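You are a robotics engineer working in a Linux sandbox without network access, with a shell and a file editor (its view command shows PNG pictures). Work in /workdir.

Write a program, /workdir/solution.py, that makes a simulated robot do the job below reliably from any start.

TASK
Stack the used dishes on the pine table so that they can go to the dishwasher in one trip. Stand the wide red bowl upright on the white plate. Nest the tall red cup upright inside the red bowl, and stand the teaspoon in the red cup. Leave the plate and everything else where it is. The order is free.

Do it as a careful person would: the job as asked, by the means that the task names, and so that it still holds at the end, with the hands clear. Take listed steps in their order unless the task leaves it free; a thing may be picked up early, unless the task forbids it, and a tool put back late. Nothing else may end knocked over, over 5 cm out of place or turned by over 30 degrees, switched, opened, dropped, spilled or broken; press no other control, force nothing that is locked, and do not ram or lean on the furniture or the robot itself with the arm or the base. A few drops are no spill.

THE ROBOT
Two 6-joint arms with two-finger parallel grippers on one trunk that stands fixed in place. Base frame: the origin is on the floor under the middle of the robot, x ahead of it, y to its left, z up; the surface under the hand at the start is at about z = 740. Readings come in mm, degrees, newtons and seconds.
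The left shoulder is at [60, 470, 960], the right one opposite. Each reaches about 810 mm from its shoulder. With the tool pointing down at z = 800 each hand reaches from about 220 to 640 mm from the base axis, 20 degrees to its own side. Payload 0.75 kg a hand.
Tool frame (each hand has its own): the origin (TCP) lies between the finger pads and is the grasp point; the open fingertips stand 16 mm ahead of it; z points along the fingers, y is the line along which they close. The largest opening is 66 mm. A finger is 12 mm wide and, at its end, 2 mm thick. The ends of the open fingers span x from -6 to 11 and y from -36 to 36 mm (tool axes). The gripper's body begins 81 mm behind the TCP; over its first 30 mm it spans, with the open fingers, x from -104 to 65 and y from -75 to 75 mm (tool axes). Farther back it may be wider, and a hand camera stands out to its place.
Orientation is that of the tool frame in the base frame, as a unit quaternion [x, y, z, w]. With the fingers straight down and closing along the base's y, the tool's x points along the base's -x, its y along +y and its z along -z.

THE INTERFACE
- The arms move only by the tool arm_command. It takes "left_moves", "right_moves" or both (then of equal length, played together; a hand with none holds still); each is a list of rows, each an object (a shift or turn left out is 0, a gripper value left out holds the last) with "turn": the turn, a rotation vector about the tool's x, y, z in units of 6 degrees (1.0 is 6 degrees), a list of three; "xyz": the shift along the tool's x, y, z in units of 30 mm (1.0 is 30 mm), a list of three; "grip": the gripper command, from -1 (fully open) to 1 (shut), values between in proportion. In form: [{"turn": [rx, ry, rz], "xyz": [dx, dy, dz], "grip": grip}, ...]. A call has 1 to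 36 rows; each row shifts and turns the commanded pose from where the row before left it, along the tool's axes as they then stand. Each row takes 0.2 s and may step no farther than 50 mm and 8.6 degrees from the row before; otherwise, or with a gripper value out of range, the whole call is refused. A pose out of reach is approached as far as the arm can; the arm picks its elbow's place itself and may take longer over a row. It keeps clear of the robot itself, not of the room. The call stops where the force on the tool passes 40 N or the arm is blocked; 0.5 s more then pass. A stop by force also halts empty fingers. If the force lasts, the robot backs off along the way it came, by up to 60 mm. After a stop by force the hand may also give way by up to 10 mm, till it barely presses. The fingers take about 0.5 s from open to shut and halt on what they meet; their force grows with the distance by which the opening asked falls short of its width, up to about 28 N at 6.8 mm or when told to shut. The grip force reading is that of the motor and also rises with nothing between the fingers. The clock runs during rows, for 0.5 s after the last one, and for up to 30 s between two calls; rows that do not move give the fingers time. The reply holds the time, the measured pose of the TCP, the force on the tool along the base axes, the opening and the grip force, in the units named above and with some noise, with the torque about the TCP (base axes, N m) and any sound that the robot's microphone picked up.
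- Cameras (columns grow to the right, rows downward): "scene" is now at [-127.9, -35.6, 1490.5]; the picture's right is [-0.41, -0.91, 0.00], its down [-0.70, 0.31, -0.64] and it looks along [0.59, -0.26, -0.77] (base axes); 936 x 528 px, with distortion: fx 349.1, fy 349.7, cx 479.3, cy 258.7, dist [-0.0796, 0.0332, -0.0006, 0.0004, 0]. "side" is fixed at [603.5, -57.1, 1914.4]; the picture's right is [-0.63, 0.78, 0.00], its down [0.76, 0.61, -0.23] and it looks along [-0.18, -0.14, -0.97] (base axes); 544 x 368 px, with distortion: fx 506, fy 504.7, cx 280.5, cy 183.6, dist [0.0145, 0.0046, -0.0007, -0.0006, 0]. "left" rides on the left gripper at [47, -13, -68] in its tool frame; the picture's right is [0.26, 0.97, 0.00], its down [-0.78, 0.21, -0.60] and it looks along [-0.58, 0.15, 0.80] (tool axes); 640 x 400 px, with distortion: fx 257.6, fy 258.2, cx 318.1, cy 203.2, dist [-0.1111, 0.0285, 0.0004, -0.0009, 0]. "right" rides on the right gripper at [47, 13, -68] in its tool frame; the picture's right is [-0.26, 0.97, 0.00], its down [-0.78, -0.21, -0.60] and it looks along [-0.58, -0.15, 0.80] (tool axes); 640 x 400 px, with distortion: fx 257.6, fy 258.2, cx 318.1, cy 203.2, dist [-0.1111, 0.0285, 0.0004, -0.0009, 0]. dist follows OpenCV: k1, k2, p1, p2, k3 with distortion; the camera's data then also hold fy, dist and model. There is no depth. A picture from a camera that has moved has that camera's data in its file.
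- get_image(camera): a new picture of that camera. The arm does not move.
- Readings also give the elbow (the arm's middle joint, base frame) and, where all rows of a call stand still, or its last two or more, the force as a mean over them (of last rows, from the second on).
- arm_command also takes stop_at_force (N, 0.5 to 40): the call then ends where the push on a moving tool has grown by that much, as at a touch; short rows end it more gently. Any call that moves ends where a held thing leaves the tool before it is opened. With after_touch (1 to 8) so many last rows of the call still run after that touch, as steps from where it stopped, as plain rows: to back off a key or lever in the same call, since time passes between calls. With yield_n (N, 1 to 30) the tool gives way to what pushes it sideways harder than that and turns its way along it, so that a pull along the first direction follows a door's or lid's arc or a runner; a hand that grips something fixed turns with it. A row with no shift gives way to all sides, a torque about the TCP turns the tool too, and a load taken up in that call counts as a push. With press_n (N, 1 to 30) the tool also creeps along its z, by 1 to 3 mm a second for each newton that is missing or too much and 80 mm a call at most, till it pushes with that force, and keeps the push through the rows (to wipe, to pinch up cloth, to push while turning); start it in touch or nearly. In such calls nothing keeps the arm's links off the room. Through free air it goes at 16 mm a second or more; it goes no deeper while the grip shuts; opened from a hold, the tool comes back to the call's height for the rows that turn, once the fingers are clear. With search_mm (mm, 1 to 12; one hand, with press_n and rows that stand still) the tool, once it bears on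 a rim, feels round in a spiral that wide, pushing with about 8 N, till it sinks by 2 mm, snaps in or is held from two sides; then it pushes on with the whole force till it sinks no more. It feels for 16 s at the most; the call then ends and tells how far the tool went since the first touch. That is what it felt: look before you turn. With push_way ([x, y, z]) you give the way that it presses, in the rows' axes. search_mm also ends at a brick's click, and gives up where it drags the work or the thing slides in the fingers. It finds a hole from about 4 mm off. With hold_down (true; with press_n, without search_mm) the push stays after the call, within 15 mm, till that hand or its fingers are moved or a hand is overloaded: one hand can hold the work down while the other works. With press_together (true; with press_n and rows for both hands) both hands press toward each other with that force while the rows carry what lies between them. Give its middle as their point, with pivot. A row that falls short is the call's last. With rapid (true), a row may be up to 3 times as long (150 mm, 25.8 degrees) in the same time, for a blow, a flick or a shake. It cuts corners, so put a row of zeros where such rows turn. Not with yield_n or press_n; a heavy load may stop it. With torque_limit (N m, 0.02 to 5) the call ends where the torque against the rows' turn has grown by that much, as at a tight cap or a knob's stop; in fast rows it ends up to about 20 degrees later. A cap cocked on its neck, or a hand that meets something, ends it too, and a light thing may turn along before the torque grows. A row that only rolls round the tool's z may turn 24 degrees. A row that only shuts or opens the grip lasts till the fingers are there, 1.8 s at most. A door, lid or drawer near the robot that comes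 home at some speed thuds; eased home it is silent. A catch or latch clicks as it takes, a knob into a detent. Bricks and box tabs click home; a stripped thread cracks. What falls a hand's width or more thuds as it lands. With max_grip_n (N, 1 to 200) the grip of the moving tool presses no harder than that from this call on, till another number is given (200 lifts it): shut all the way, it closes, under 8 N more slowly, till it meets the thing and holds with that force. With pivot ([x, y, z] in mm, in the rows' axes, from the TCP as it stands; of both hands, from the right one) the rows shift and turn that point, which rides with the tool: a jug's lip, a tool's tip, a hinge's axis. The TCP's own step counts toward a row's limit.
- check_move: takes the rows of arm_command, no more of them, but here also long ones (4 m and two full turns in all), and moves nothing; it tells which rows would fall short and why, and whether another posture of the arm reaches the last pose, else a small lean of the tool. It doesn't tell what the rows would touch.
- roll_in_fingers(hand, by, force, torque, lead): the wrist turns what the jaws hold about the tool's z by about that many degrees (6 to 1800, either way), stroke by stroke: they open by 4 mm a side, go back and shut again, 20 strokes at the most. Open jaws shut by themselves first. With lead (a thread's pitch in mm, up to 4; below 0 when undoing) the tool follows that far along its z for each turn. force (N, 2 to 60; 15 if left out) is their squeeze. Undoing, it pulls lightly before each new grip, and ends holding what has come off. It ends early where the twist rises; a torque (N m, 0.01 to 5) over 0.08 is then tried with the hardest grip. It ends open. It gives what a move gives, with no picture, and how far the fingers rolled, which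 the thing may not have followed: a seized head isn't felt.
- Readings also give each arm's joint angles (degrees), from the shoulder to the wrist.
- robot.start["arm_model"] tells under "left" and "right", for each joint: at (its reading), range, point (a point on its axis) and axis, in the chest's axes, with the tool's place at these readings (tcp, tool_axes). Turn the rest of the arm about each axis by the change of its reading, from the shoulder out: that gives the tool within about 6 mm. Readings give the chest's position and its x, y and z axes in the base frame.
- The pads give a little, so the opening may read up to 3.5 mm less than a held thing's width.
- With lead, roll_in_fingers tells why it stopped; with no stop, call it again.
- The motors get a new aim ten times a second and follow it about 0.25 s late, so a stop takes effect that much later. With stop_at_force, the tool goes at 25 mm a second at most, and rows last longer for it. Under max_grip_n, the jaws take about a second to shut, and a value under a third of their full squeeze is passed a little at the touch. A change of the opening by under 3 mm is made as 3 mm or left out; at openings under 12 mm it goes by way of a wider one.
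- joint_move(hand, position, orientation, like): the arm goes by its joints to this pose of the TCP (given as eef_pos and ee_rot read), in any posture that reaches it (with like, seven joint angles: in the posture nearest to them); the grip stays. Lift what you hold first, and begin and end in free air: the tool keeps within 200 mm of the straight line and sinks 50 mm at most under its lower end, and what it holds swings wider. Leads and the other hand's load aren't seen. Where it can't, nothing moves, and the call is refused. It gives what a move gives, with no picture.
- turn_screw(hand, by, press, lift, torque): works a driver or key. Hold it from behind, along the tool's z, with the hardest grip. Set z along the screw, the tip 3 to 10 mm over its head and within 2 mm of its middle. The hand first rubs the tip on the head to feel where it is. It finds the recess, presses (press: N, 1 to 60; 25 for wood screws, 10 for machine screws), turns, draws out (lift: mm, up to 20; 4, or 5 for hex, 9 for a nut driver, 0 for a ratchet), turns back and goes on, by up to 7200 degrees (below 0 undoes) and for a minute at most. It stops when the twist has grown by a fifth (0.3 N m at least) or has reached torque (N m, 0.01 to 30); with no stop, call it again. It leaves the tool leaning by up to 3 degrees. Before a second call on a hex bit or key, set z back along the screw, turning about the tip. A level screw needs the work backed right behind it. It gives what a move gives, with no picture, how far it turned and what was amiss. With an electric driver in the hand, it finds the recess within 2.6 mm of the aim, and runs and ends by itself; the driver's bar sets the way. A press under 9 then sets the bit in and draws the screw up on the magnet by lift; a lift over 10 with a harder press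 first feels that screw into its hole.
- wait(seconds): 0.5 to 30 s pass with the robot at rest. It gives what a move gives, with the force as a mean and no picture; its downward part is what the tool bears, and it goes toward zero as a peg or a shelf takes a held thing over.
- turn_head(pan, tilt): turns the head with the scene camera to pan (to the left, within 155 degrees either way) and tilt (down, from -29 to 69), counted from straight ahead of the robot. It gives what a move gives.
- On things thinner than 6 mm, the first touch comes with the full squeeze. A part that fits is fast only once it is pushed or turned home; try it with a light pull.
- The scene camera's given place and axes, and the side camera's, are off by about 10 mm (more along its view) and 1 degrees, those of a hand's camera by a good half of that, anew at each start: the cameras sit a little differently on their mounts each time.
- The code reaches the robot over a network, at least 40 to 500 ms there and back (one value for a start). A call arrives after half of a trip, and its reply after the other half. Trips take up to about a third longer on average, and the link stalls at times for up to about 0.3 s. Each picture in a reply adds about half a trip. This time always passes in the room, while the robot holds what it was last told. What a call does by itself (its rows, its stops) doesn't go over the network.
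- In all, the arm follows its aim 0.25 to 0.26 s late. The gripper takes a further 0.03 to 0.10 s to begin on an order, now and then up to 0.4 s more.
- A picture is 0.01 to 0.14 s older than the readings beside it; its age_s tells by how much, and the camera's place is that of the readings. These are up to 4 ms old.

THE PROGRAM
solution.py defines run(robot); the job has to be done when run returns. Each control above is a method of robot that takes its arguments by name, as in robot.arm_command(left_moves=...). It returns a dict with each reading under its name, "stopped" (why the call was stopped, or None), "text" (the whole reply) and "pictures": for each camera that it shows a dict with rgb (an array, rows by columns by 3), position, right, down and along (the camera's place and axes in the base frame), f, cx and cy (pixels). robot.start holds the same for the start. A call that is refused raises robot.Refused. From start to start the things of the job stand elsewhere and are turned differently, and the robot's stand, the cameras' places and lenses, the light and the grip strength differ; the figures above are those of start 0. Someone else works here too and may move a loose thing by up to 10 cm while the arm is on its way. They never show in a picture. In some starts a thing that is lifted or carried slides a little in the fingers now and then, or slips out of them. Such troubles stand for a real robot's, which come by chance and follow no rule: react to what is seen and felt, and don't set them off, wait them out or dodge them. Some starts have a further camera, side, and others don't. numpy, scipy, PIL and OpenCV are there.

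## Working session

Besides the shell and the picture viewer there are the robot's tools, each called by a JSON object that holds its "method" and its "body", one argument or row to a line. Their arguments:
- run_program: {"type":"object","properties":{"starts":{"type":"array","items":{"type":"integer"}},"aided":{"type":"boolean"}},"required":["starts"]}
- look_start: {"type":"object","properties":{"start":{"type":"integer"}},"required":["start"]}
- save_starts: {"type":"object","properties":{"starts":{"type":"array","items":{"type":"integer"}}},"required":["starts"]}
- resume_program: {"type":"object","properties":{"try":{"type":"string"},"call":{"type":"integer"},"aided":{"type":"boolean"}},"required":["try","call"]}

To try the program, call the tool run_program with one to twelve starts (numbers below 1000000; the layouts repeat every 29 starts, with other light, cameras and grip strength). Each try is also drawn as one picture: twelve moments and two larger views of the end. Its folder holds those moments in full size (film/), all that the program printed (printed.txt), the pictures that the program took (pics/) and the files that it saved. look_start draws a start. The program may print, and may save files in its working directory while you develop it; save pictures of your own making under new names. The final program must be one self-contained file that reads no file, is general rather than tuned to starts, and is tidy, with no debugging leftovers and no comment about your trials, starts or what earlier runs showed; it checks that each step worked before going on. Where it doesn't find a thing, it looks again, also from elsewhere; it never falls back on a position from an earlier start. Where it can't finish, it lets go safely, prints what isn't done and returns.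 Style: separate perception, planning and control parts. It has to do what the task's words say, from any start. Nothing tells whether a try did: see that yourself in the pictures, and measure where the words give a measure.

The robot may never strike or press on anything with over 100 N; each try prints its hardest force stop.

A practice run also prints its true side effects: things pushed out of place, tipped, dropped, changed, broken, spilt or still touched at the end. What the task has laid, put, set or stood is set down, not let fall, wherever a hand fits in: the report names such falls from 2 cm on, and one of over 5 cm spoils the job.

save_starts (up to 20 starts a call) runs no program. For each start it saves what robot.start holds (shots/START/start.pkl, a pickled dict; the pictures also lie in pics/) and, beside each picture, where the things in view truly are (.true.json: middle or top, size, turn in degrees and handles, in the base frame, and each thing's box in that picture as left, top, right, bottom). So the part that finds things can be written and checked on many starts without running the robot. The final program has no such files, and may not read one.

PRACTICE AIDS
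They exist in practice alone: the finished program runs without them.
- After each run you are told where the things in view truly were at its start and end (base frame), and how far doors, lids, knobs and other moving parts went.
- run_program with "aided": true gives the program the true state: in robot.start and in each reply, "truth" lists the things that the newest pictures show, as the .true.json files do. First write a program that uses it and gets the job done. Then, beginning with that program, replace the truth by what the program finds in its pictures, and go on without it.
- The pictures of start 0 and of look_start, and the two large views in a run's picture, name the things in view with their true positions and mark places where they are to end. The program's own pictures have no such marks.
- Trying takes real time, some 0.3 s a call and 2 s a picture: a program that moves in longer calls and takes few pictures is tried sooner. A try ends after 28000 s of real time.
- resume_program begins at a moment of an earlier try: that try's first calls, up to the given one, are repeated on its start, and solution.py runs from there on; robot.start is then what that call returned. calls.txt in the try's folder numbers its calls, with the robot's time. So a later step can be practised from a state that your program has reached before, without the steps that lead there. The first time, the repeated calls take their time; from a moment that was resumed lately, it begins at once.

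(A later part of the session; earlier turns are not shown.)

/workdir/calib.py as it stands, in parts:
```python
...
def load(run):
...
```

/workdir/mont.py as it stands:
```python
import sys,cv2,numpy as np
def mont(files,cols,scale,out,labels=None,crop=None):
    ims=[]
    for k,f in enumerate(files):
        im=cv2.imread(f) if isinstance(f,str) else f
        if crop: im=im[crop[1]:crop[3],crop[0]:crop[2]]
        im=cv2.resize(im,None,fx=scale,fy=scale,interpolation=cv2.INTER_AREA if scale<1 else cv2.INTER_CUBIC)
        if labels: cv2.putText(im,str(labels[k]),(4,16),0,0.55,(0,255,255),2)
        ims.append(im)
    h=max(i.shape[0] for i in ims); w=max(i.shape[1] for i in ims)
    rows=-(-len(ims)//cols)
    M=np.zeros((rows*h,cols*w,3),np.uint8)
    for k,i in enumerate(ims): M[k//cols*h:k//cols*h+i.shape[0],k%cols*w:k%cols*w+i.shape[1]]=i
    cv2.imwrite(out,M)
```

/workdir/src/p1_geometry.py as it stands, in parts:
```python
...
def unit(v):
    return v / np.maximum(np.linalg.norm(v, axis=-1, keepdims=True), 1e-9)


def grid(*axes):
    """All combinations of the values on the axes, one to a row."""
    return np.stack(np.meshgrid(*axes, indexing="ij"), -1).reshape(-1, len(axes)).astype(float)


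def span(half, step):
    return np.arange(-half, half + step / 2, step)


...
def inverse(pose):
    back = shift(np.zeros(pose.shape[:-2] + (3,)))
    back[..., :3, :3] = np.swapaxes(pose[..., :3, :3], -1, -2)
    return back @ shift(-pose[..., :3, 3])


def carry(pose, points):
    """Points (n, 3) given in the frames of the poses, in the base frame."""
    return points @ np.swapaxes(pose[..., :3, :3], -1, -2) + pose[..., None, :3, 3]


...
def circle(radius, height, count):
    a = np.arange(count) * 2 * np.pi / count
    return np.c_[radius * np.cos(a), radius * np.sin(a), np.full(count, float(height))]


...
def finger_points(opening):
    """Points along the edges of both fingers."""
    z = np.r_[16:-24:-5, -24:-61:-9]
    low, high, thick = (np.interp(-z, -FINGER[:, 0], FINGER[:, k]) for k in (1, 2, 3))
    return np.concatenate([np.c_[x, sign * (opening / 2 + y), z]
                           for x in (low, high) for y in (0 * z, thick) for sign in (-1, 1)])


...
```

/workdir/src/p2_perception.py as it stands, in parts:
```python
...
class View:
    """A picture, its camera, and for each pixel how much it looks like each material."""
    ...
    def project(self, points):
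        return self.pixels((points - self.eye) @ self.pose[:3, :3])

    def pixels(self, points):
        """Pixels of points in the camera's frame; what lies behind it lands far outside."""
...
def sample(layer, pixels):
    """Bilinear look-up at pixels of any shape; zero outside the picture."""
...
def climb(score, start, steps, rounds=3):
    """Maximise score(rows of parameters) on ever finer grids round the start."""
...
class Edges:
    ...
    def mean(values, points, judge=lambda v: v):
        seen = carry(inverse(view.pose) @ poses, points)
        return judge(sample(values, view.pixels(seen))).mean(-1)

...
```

```bash
cd /workdir; cat t4.py; cat lst.py; python3 -c "
import json;print(json.dumps(json.load(open('shots/0/pics/000_scene.true.json')) if __import__('os').path.exists('shots/0/pics/000_scene.true.json') else __import__('os').listdir('shots/0'))[:3000])"; ls shots/0 pics | head -30; cat src/exp2.py src/exp3.py
```

```text
import sys,pickle,json,time
exec(open('src/p1_geometry.py').read()+open('src/p2_perception.py').read())
np.set_printoptions(suppress=True,precision=1,linewidth=220)
NM={'side plate':PLATE,'red bowl':BOWL,'red cup':CUP}
for st in (0,3,20):
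    s=pickle.load(open(f'shots/{st}/start.pkl','rb')); L=pickle.load(open(f'runs/005_start{st}/log.pkl','rb'))
    kin={k:Kinematics(s['arm_model'][k],np.array(s['chest position'])) for k in SIDES}; rig=Rig(kin)
    print(np.abs(kin['left'].forward(L[40]['q'])-L[40]['T']).max(), kin['left'].solve(L[40]['T'])-L[40]['q'],kin['right'].solve(L[4]['T'])-L[4]['q'])
    tr={NM[t['name']]:np.array(t['centre'][:2]+[740]) for t in L[0]['truth'] if t['name'] in NM}
    sc=View('scene',L[0]['pic']); ds=[]; t0=time.time()
    for sh in (PLATE,BOWL,CUP):
        P=shift(grid(np.arange(200,950,10),np.arange(-750,750,10),[TABLE_Z])); sco=likeness(sc,evidence(sc,sh,ds),sh,P); ds.append(Dish(sh,P[np.argmax(sco)])); print(sh.name,sco.max(),end=' ')
    ds,c=rig.fit([sc],ds,True); print(time.time()-t0,[d.foot-tr[d.shape] for d in ds],c.ravel())
    for k in [1,31,2,32,3,33,4,34,5,35,6,36,10,40,15,45,20,50]:
        l=L[k]; v=View(l['cam'],l['pic'],l['q']); t0=time.time(); rig.place(sc)
        tn=rig.aim(v,ds); old=rig.state
        ds2,c=rig.fit([sc,v],ds,True,[np.zeros(3),tn]); 
        if old is not rig.state: ds=[Dish(d.shape,shift([*d.foot[:2],740])) for d in ds2]
        if k in(1,31,2,32,4,34,50) or old is rig.state: print(k,old is not rig.state,f'{time.time()-t0:.1f}s',tn,np.ravel([d.foot[:2]-tr[d.shape][:2] for d in ds2]),c.ravel().astype(int),rig.state[rig._slots(l['cam'])[0]])
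    print(rig.state)
import json,pickle,glob,sys,os
for i in sorted(int(x) for x in os.listdir('shots')):
    s=pickle.load(open(f'shots/{i}/start.pkl','rb'))
    th={}
    for f in glob.glob(f'shots/{i}/pics/*.true.json'):
        for t in json.load(open(f))['things']: th[t['name']]=t
    print(i,list(s['pictures']),s['head pan, tilt'],s['chest position'],s['left_eef_pos'],s['right_eef_pos'], s['pictures']['scene']['position'], s['arm_model']['left']['point'][1])
    for n,t in th.items(): print('    ',n,t.get('centre'),t.get('size'),t.get('yaw'),t.get('foot_top_z'),t.get('handles',''))
{"time_s": 0.0, "things": [{"name": "red bowl", "centre": [544.0, -100.0, 785.0], "size": [128.0, 125.0, 89.0], "yaw": -105.0, "tilt": 0, "foot_top_z": [740.0, 829.0], "box": [375, 211, 423, 257]}, {"name": "side plate", "centre": [333.0, -312.0, 750.0], "size": [200.0, 197.0, 20.0], "yaw": -75.0, "tilt": 0, "foot_top_z": [740.0, 760.0], "box": [466, 247, 542, 308]}, {"name": "red cup", "centre": [590.0, -322.0, 813.0], "size": [72.0, 71.0, 146.0], "yaw": -136.0, "tilt": 0, "foot_top_z": [740.0, 886.0], "box": [456, 172, 482, 224]}, {"name": "teaspoon", "centre": [269.0, -46.0, 747.0], "size": [140.0, 29.0, 14.0], "yaw": -169.0, "tilt": 0, "foot_top_z": [740.0, 754.0], "handles": [[288.0, -42.0, 747.0]], "box": [401, 315, 431, 354]}, {"name": "sponge", "centre": [655.0, 310.0, 756.0], "corners": [[612.0, 277.0, 743.0], [702.0, 283.0, 743.0], [698.0, 343.0, 743.0], [608.0, 337.0, 757.0]], "top_z": 772.0, "box": [235, 244, 267, 281]}]}
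pics:

shots/0:
pics
start.pkl
def run(robot):
    np.set_printoptions(suppress=True,precision=1,linewidth=200)
    rng=np.random.default_rng(int(robot.start['head pan, tilt'][1]*10))
    R=Arm(robot,'right'); L=Arm(robot,'left')
    th={t['name']:np.array(t['centre']) for t in robot.start['truth']}
    def park(a):
        s=1 if a.name=='left' else -1
        a.joints(pose(toolR(10*s,0),[380,540*s,1100]))
    park(R); park(L); snap(robot,R,'scene')
    objs=np.array([th[n] for n in('red cup','red bowl','side plate')])
    for a in (R,L):
        s=1 if a.name=='right' else -1; k=0
        for it in range(20000):
            Rm=toolR(rng.uniform(-180,180),0)@rot(unit([*rng.normal(size=2),0]),rng.uniform(0,60))
            tgt=rng.dirichlet([1,1,1])@objs
            cam=np.array([47,13*s,-68.]); d=unit([-0.3,-0.15*s,0.9])
            T=pose(Rm,tgt-Rm@(cam+d*rng.uniform(250,420)))
            q=a.kin.ik(T)
            if T[2,3]<950 or T[0,3]<220 or not a.kin.ok(q,8) or abs(q[4])<20 or q[2]<30 or abs(q[3])>110: continue
            C=(objs-(T[:3,3]+Rm@cam))@Rm
            ax=np.array([[-.26*s,.97,0],[-.78,-.21*s,-.6],[-.58,-.15*s,.8]]); C=C@ax.T; u=C[:,:2]/C[:,2:]
            good=(C[:,2]>0)&(np.abs(u[:,0])<1.1)&(u[:,1]>-.7)&((u[:,1]<-.3)|((np.abs(u[:,0])<.35+.3*u[:,1])&(u[:,1]<.6)))
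            if good.sum()<2: continue
            q0=a.kin.ik(a.cmd)
            if min(a.kin.fk(q0+(q-q0)*t)[2,3] for t in np.linspace(0,1,15))<945: continue
            a.joints(T); a.show('p%d'%k); snap(robot,a,a.name,'p%d'%k); LOG[-1]['qcmd']=q; LOG[-1]['qprev']=q0; LOG[-1]['model']=robot.start['arm_model']; k+=1
            if k==30: break
        park(a)
    snap(robot,R,'scene')
def run(robot):
    import sys; sys.stdout=open('out.txt','w')
    np.set_printoptions(suppress=True,precision=1,linewidth=200)
    R=Arm(robot,'right'); L=Arm(robot,'left')
    def lag(a): return np.round(a.T[:3,3]-a.cmd[:3,3],1)
    def ql(a): return np.round(a.q-a.kin.ik(a.cmd),1)
    for a in (R,L):
        s=1 if a.name=='left' else -1
        P=lambda z,dx=0: pose(toolR(-20*s,15),[520+dx,250*s,z])
        a.joints(P(1060))
        for step in (30,10,4):
            for z in (960,1060):
                a.line(P(z),step=step); o=f'{a.name} step {step} to {z}: {lag(a)} {ql(a)} F{a.r[a.name+"_contact_force"]}'
                for k in range(2):
                    a.r=robot.wait(seconds=1.5); o+=f' wait {lag(a)}'
                a.play([a.cmd]*5); o+=f' zeros {lag(a)}'
                print(o)
        print('stepwise down')
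        for z in range(1050,950,-10): a.line(P(z),step=4); print(z,lag(a),ql(a),a.r[a.name+"_contact_force"])
        print('closed loop')
        for z in (1040,1000,970,960):
            a.line(P(z),step=20); o=f'{z} {lag(a)}'
            for k in range(5):
                e=P(z)[:3,3]-a.T[:3,3]; a.line(pose(a.cmd[:3,:3],a.cmd[:3,3]+0.8*e),step=5); o+=f' {np.round(a.T[:3,3]-P(z)[:3,3],1)}'
            print(o,lag(a))
        a.joints(pose(toolR(10*s,0),[380,540*s,1100]))
    sys.stdout.flush()
```

View /workdir/start0/pics/000_scene.png

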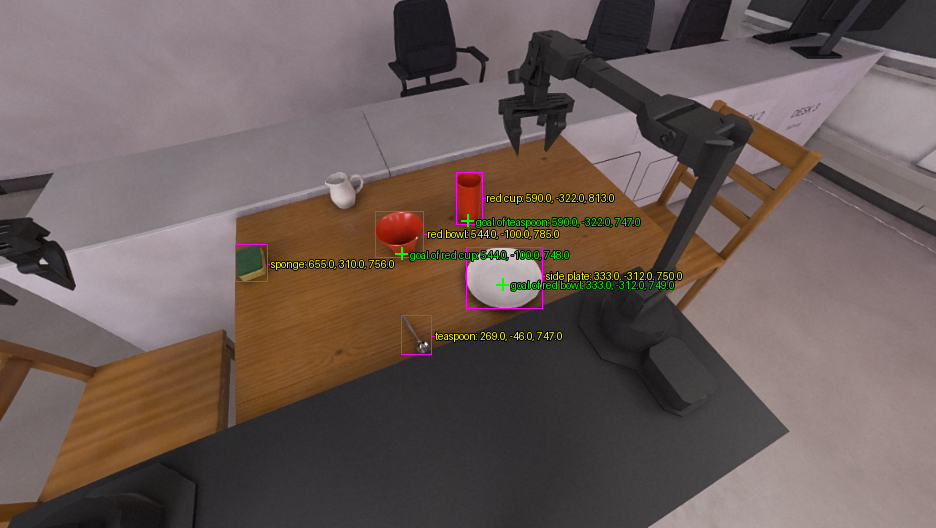

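```bash
cd /workdir; python3 -c "
from mont import *
import pickle,numpy as np
ims=[];lab=[]
for st in (0,1,2,5):
    s=pickle.load(open(f'shots/{st}/start.pkl','rb'))
    for c in ('left','right'):
        ims.append(np.ascontiguousarray(s['pictures'][c]['rgb'][:,:,::-1])); lab.append(f'{st} {c}')
mont(ims,2,1,'v/a.png',lab)
L=pickle.load(open('runs/004_start0/log.pkl','rb'))
mont([np.ascontiguousarray(L[i]['pic']['rgb'][:,:,::-1]) for i in range(10,16)],2,1.2,'v/b.png',[f'{i} w{L[i][\"w\"]}' for i in range(10,16)])
"
```

```text
(no output)
```

View /workdir/v/b.png

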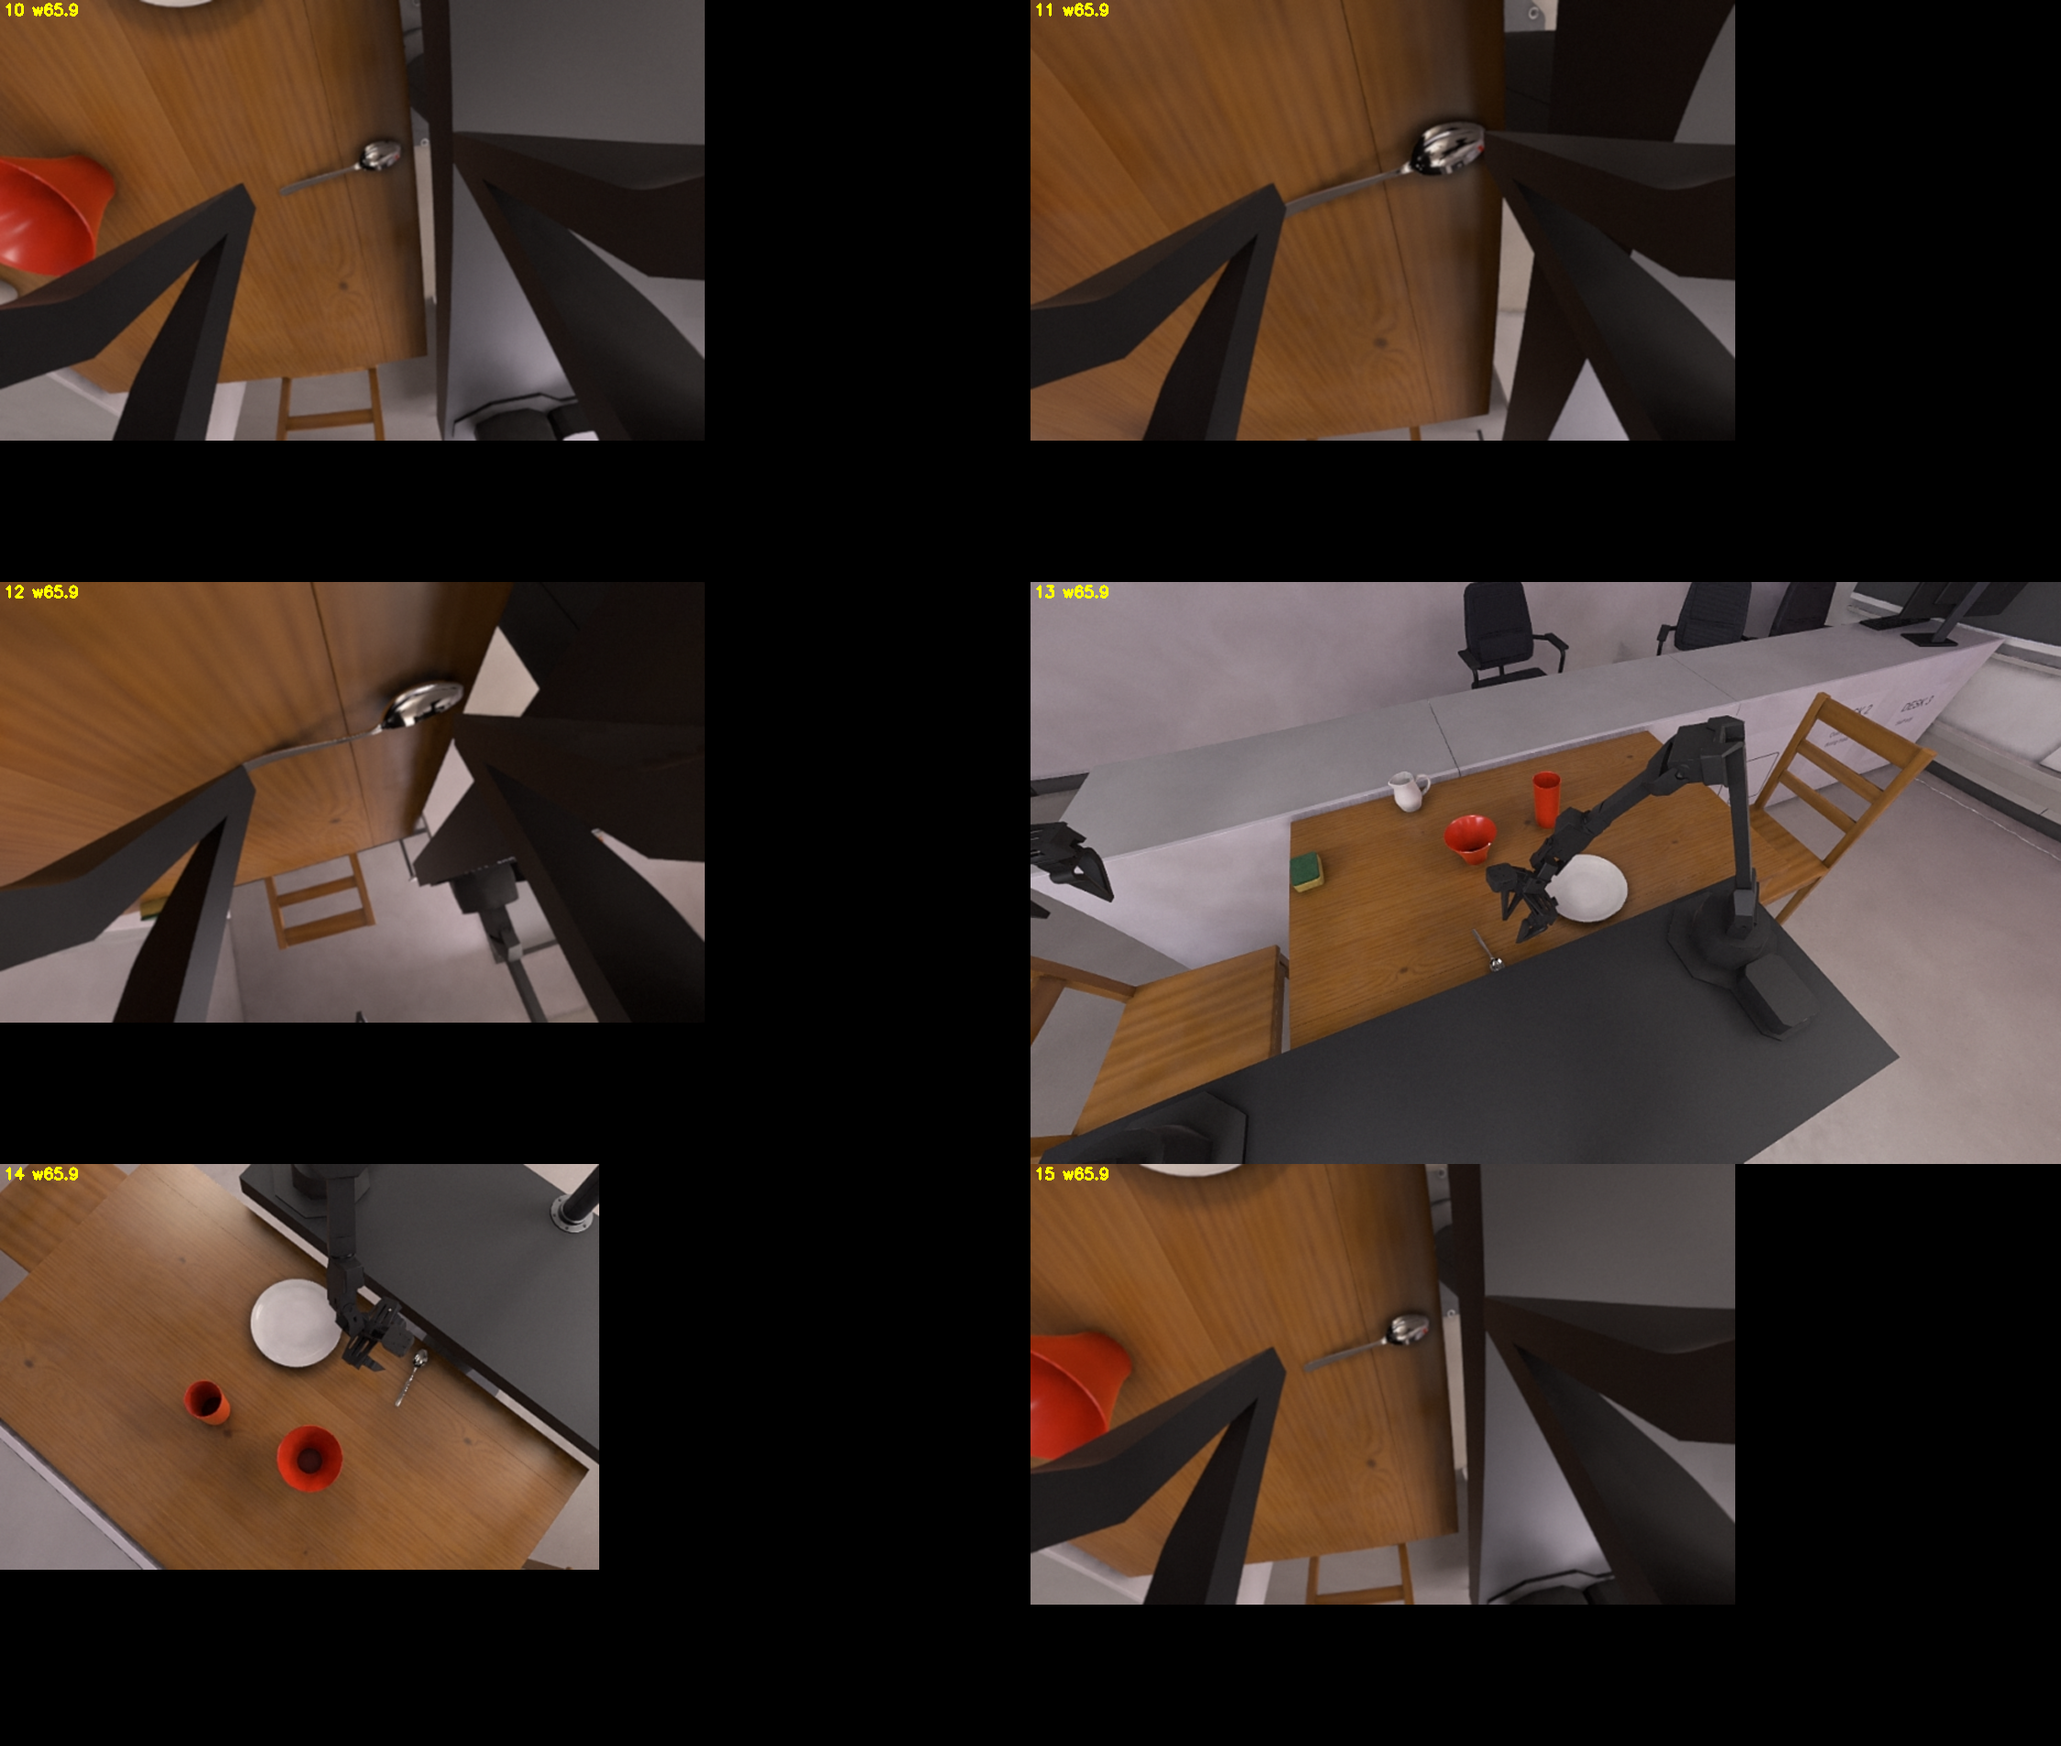

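```bash
cd /workdir; cat > lib.py <<'EOF'
import sys,pickle,json,time,glob,os
from mont import mont
_src=''.join(open(f).read() for f in sorted(glob.glob('/workdir/src/p[1-9]_*.py')))
open('/tmp/_all.py','w').write(_src)
exec(compile(_src,'/tmp/_all.py','exec'))
np.set_printoptions(suppress=True,precision=1,linewidth=220)
NM={'side plate':PLATE,'red bowl':BOWL,'red cup':CUP}
def start(n): return pickle.load(open(f'/workdir/shots/{n}/start.pkl','rb'))
def truth(n):
    th={}
    for f in glob.glob(f'/workdir/shots/{n}/pics/*.true.json'):
        for t in json.load(open(f))['things']: th[t['name']]=t
    return th
def readT(r,side):
    T=np.eye(4); T[:3,:3]=Rotation.from_quat(r[side+'_ee_rot']).as_matrix(); T[:3,3]=r[side+'_eef_pos']; return T
def bgr(v): return np.ascontiguousarray(v.image[:,:,::-1].astype(np.uint8))
def dots(im,px,col=(0,255,0),s=1,r=1):
    for p in np.reshape(px,(-1,2)):
        if np.all(np.abs(p)<5000): cv2.circle(im,(int((p[0]+.5)*s*16-8),int((p[1]+.5)*s*16-8)),int(r*16),col,-1,cv2.LINE_AA,4)
EOF
python3 -c "
from lib import *
ims=[];lab=[]
for st in range(6):
    s=start(st)
    for c in SIDES:
        v=View(c,s['pictures'][c]); T=readT(s,c); M=inverse(T)@v.given
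        print(st,c,M[:3,3],np.round(M[:3,2],2),v.focus,v.size,v.lens[:2].round(2))
        im=bgr(v); dots(im,v.project(carry(T,finger_points(66))),r=1.5); ims.append(im); lab.append(f'{st} {c}')
mont(ims,3,0.9,'v/a.png',lab)
"
```

```text
0 left [ 47.5 -13.  -67.3] [-0.6  0.1  0.8] [257.6 258.2] [640 400] [-0.1  0. ]
0 right [ 48.3  12.8 -68.1] [-0.6 -0.1  0.8] [257.6 258.2] [640 400] [-0.1  0. ]
1 left [ 47.4 -12.7 -67.3] [-0.6  0.1  0.8] [257.6 258.2] [640 400] [-0.1  0. ]
1 right [ 47.7  11.8 -68. ] [-0.6 -0.1  0.8] [257.6 258.2] [640 400] [-0.1  0. ]
2 left [ 47.6 -12.8 -67.2] [-0.6  0.1  0.8] [257.6 258.2] [640 400] [-0.1  0. ]
2 right [ 46.5  12.8 -68.3] [-0.6 -0.1  0.8] [257.6 258.2] [640 400] [-0.1  0. ]
3 left [ 47.2 -12.9 -67.3] [-0.6  0.1  0.8] [257.6 258.2] [640 400] [-0.1  0. ]
3 right [ 46.7  12.6 -68. ] [-0.6 -0.1  0.8] [257.6 258.2] [640 400] [-0.1  0. ]
4 left [ 47.4 -12.6 -67.2] [-0.6  0.1  0.8] [257.6 258.2] [640 400] [-0.1  0. ]
4 right [ 48.4  12.4 -68. ] [-0.6 -0.1  0.8] [257.6 258.2] [640 400] [-0.1  0. ]
5 left [ 47.5 -12.7 -67.5] [-0.6  0.1  0.8] [257.6 258.2] [640 400] [-0.1  0. ]
5 right [ 47.9  12.4 -68. ] [-0.6 -0.1  0.8] [257.6 258.2] [640 400] [-0.1  0. ]
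```

View /workdir/v/a.png

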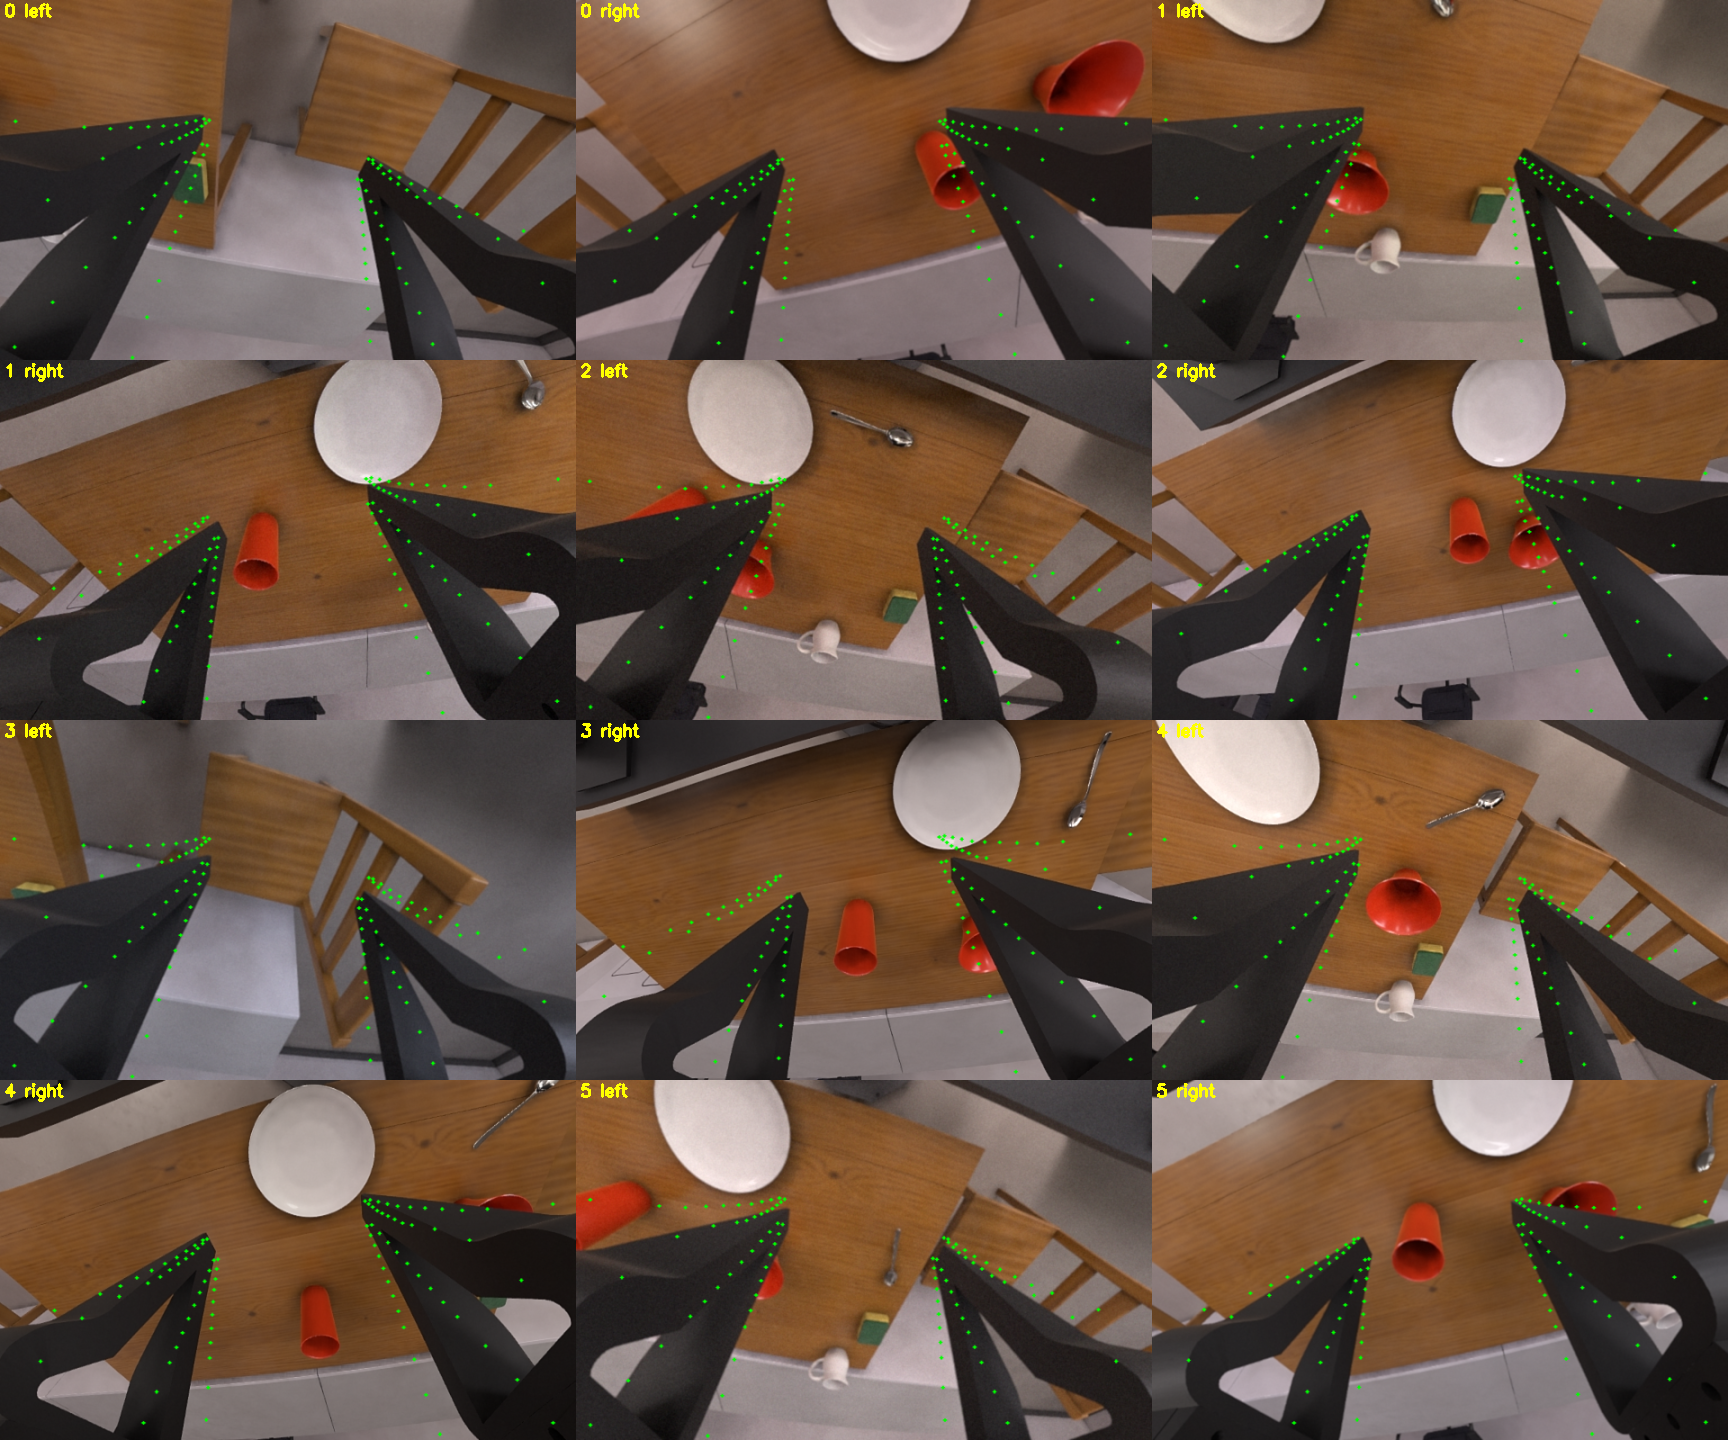

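```bash
cd /workdir; cat > t5.py <<'EOF'
from lib import *
from scipy.optimize import minimize
D=[]
for st in range(40):
    s=start(st)
    for c in SIDES:
        v=View(c,s['pictures'][c]); T=readT(s,c); M=inverse(T)@v.given
        sh=np.log(cv2.GaussianBlur(v.image[...,0],(0,0),1.0)+10); v.maps=None; v.image=v.image.astype(np.uint8)
        D.append(dict(v=v,M=M,sh=sh,sh2=cv2.GaussianBlur(sh,(0,0),2),name=f'{st}{c}',d=np.zeros(3)))
def corners(p,w=66):
    ax,bx,ay,lx,ux,uy=p
    h=w/2
    return np.array([[bx-lx,h,-14],[bx,h,16],[ax,h,16],[ax,h+ay,16],[ax+ux,h+ay+uy,-14]])
def segs(p,w=66):
    C=corners(p,w); P=[];Tn=[]
    for s in (1,-1):
        c=C*[1,s,1]
        for a,b,n in ((0,1,12),(1,2,10),(3,4,12)):
            t=np.linspace(0.1,0.9,n)[:,None]; P.append(c[a]+t*(c[b]-c[a])); Tn.append(np.tile(s*unit(c[b]-c[a]),(n,1)))
    return np.concatenate(P),np.concatenate(Tn)
def score(d,p,shifts,layer='sh',gap=1.5):
    P,Tn=segs(p); v=d['v']; Mi=inverse(d['M'])
    c=carry(Mi,P); px0=v.pixels(c); al=unit(v.pixels(carry(Mi,P+.1*Tn))-px0); n=al[:,::-1]*[1,-1]
    px=v.pixels(c[None]-shifts[:,None])
    return np.tanh((sample(d[layer],px+gap*n)-sample(d[layer],px-gap*n))/0.8).mean(-1)
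p=np.array([9,-2,2,12,9,10.])
G=grid(*[span(20,2)]*3)
print(score(D[1],p,G,'sh2',3).max(),score(D[1],p,G,'sh2',3).min())
for it in range(4):
    for d in D:
        if it<2: d['d']=G[np.argmax(score(d,p,G,'sh2',3))]
        d['d'],d['s']=climb(lambda t:score(d,p,t),d['d'],[1,1,1],4)
    S=np.array([d['d'] for d in D]); print(p,np.mean([d['s'] for d in D]).round(3),np.min([d['s'] for d in D]).round(3),S[::2].mean(0),S[1::2].mean(0),S.std(0),np.abs(S).max(0))
    def f(p): return -np.mean([climb(lambda t:score(d,p,t),d['d'],[.4]*3,1)[1] for d in D[:30]])
    p=minimize(f,p,method='Nelder-Mead',options=dict(maxfev=150,initial_simplex=np.r_[[p],p+np.eye(6)*1.0])).x
print(p.round(2))
ims=[]
for d in D[:12]:
    im=cv2.resize(bgr(d['v']),None,fx=2,fy=2,interpolation=cv2.INTER_CUBIC); dots(im,d['v'].pixels(carry(inverse(d['M']),segs(p)[0])-d['d']),s=2,r=1.2); ims.append(im[180:560,300:1000])
mont(ims,3,0.9,'v/a.png')
print(np.round([d['s'] for d in D],2).tolist())
EOF
time python3 t5.py
```

```text
0.40309894 -0.11644312
[ 9. -2.  2. 12.  9. 10.] 0.347 0.249 [ 1.  -1.6  1. ] [-0.7 -1.2  0.1] [3.4 3.6 6.5] [ 8.6 10.2 17.4]
[9.4 0.2 2.3 5.5 7.3 9.5] 0.615 0.417 [ 1.4 -0.8 -0.5] [-0.8 -0.7 -0.3] [3.3 3.5 5.8] [ 8.6 10.6 15. ]
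[9.7 0.1 1.7 5.4 7.4 9.4] 0.615 0.417 [ 1.4 -0.8 -0.5] [-0.8 -0.7 -0.3] [3.3 3.5 5.8] [ 8.6 10.5 14.9]
[9.7 0.1 1.6 5.4 7.4 9.4] 0.615 0.417 [ 1.4 -0.8 -0.5] [-0.8 -0.7 -0.3] [3.3 3.5 5.8] [ 8.6 10.5 14.9]
[9.7 0.1 1.6 5.3 7.4 9.4]
[0.6299999952316284, 0.5799999833106995, 0.6200000047683716, 0.6100000143051147, 0.6700000166893005, 0.6200000047683716, 0.5600000023841858, 0.7200000286102295, 0.6800000071525574, 0.6600000262260437, 0.550000011920929, 0.5699999928474426, 0.6600000262260437, 0.6800000071525574, 0.5099999904632568, 0.6600000262260437, 0.5199999809265137, 0.7099999785423279, 0.6800000071525574, 0.5099999904632568, 0.6700000166893005, 0.6800000071525574, 0.5299999713897705, 0.6700000166893005, 0.6299999952316284, 0.6399999856948853, 0.7799999713897705, 0.7099999785423279, 0.6600000262260437, 0.5699999928474426, 0.49000000953674316, 0.6100000143051147, 0.6299999952316284, 0.7099999785423279, 0.5699999928474426, 0.7200000286102295, 0.550000011920929, 0.5799999833106995, 0.5400000214576721, 0.6499999761581421, 0.6600000262260437, 0.699999988079071, 0.6399999856948853, 0.6000000238418579, 0.6600000262260437, 0.6399999856948853, 0.5699999928474426, 0.6800000071525574, 0.5799999833106995, 0.5600000023841858, 0.6499999761581421, 0.6000000238418579, 0.7900000214576721, 0.6700000166893005, 0.5099999904632568, 0.5799999833106995, 0.41999998688697815, 0.6600000262260437, 0.6200000047683716, 0.49000000953674316, 0.5299999713897705, 0.6600000262260437, 0.6800000071525574, 0.550000011920929, 0.6299999952316284, 0.6899999976158142, 0.6200000047683716, 0.6100000143051147, 0.5099999904632568, 0.5299999713897705, 0.5899999737739563, 0.5799999833106995, 0.49000000953674316, 0.6100000143051147, 0.6299999952316284, 0.7200000286102295, 0.4300000071525574, 0.6000000238418579, 0.6200000047683716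, 0.6299999952316284]
real	0m20.072s
user	0m19.170s
sys	0m1.594s
```

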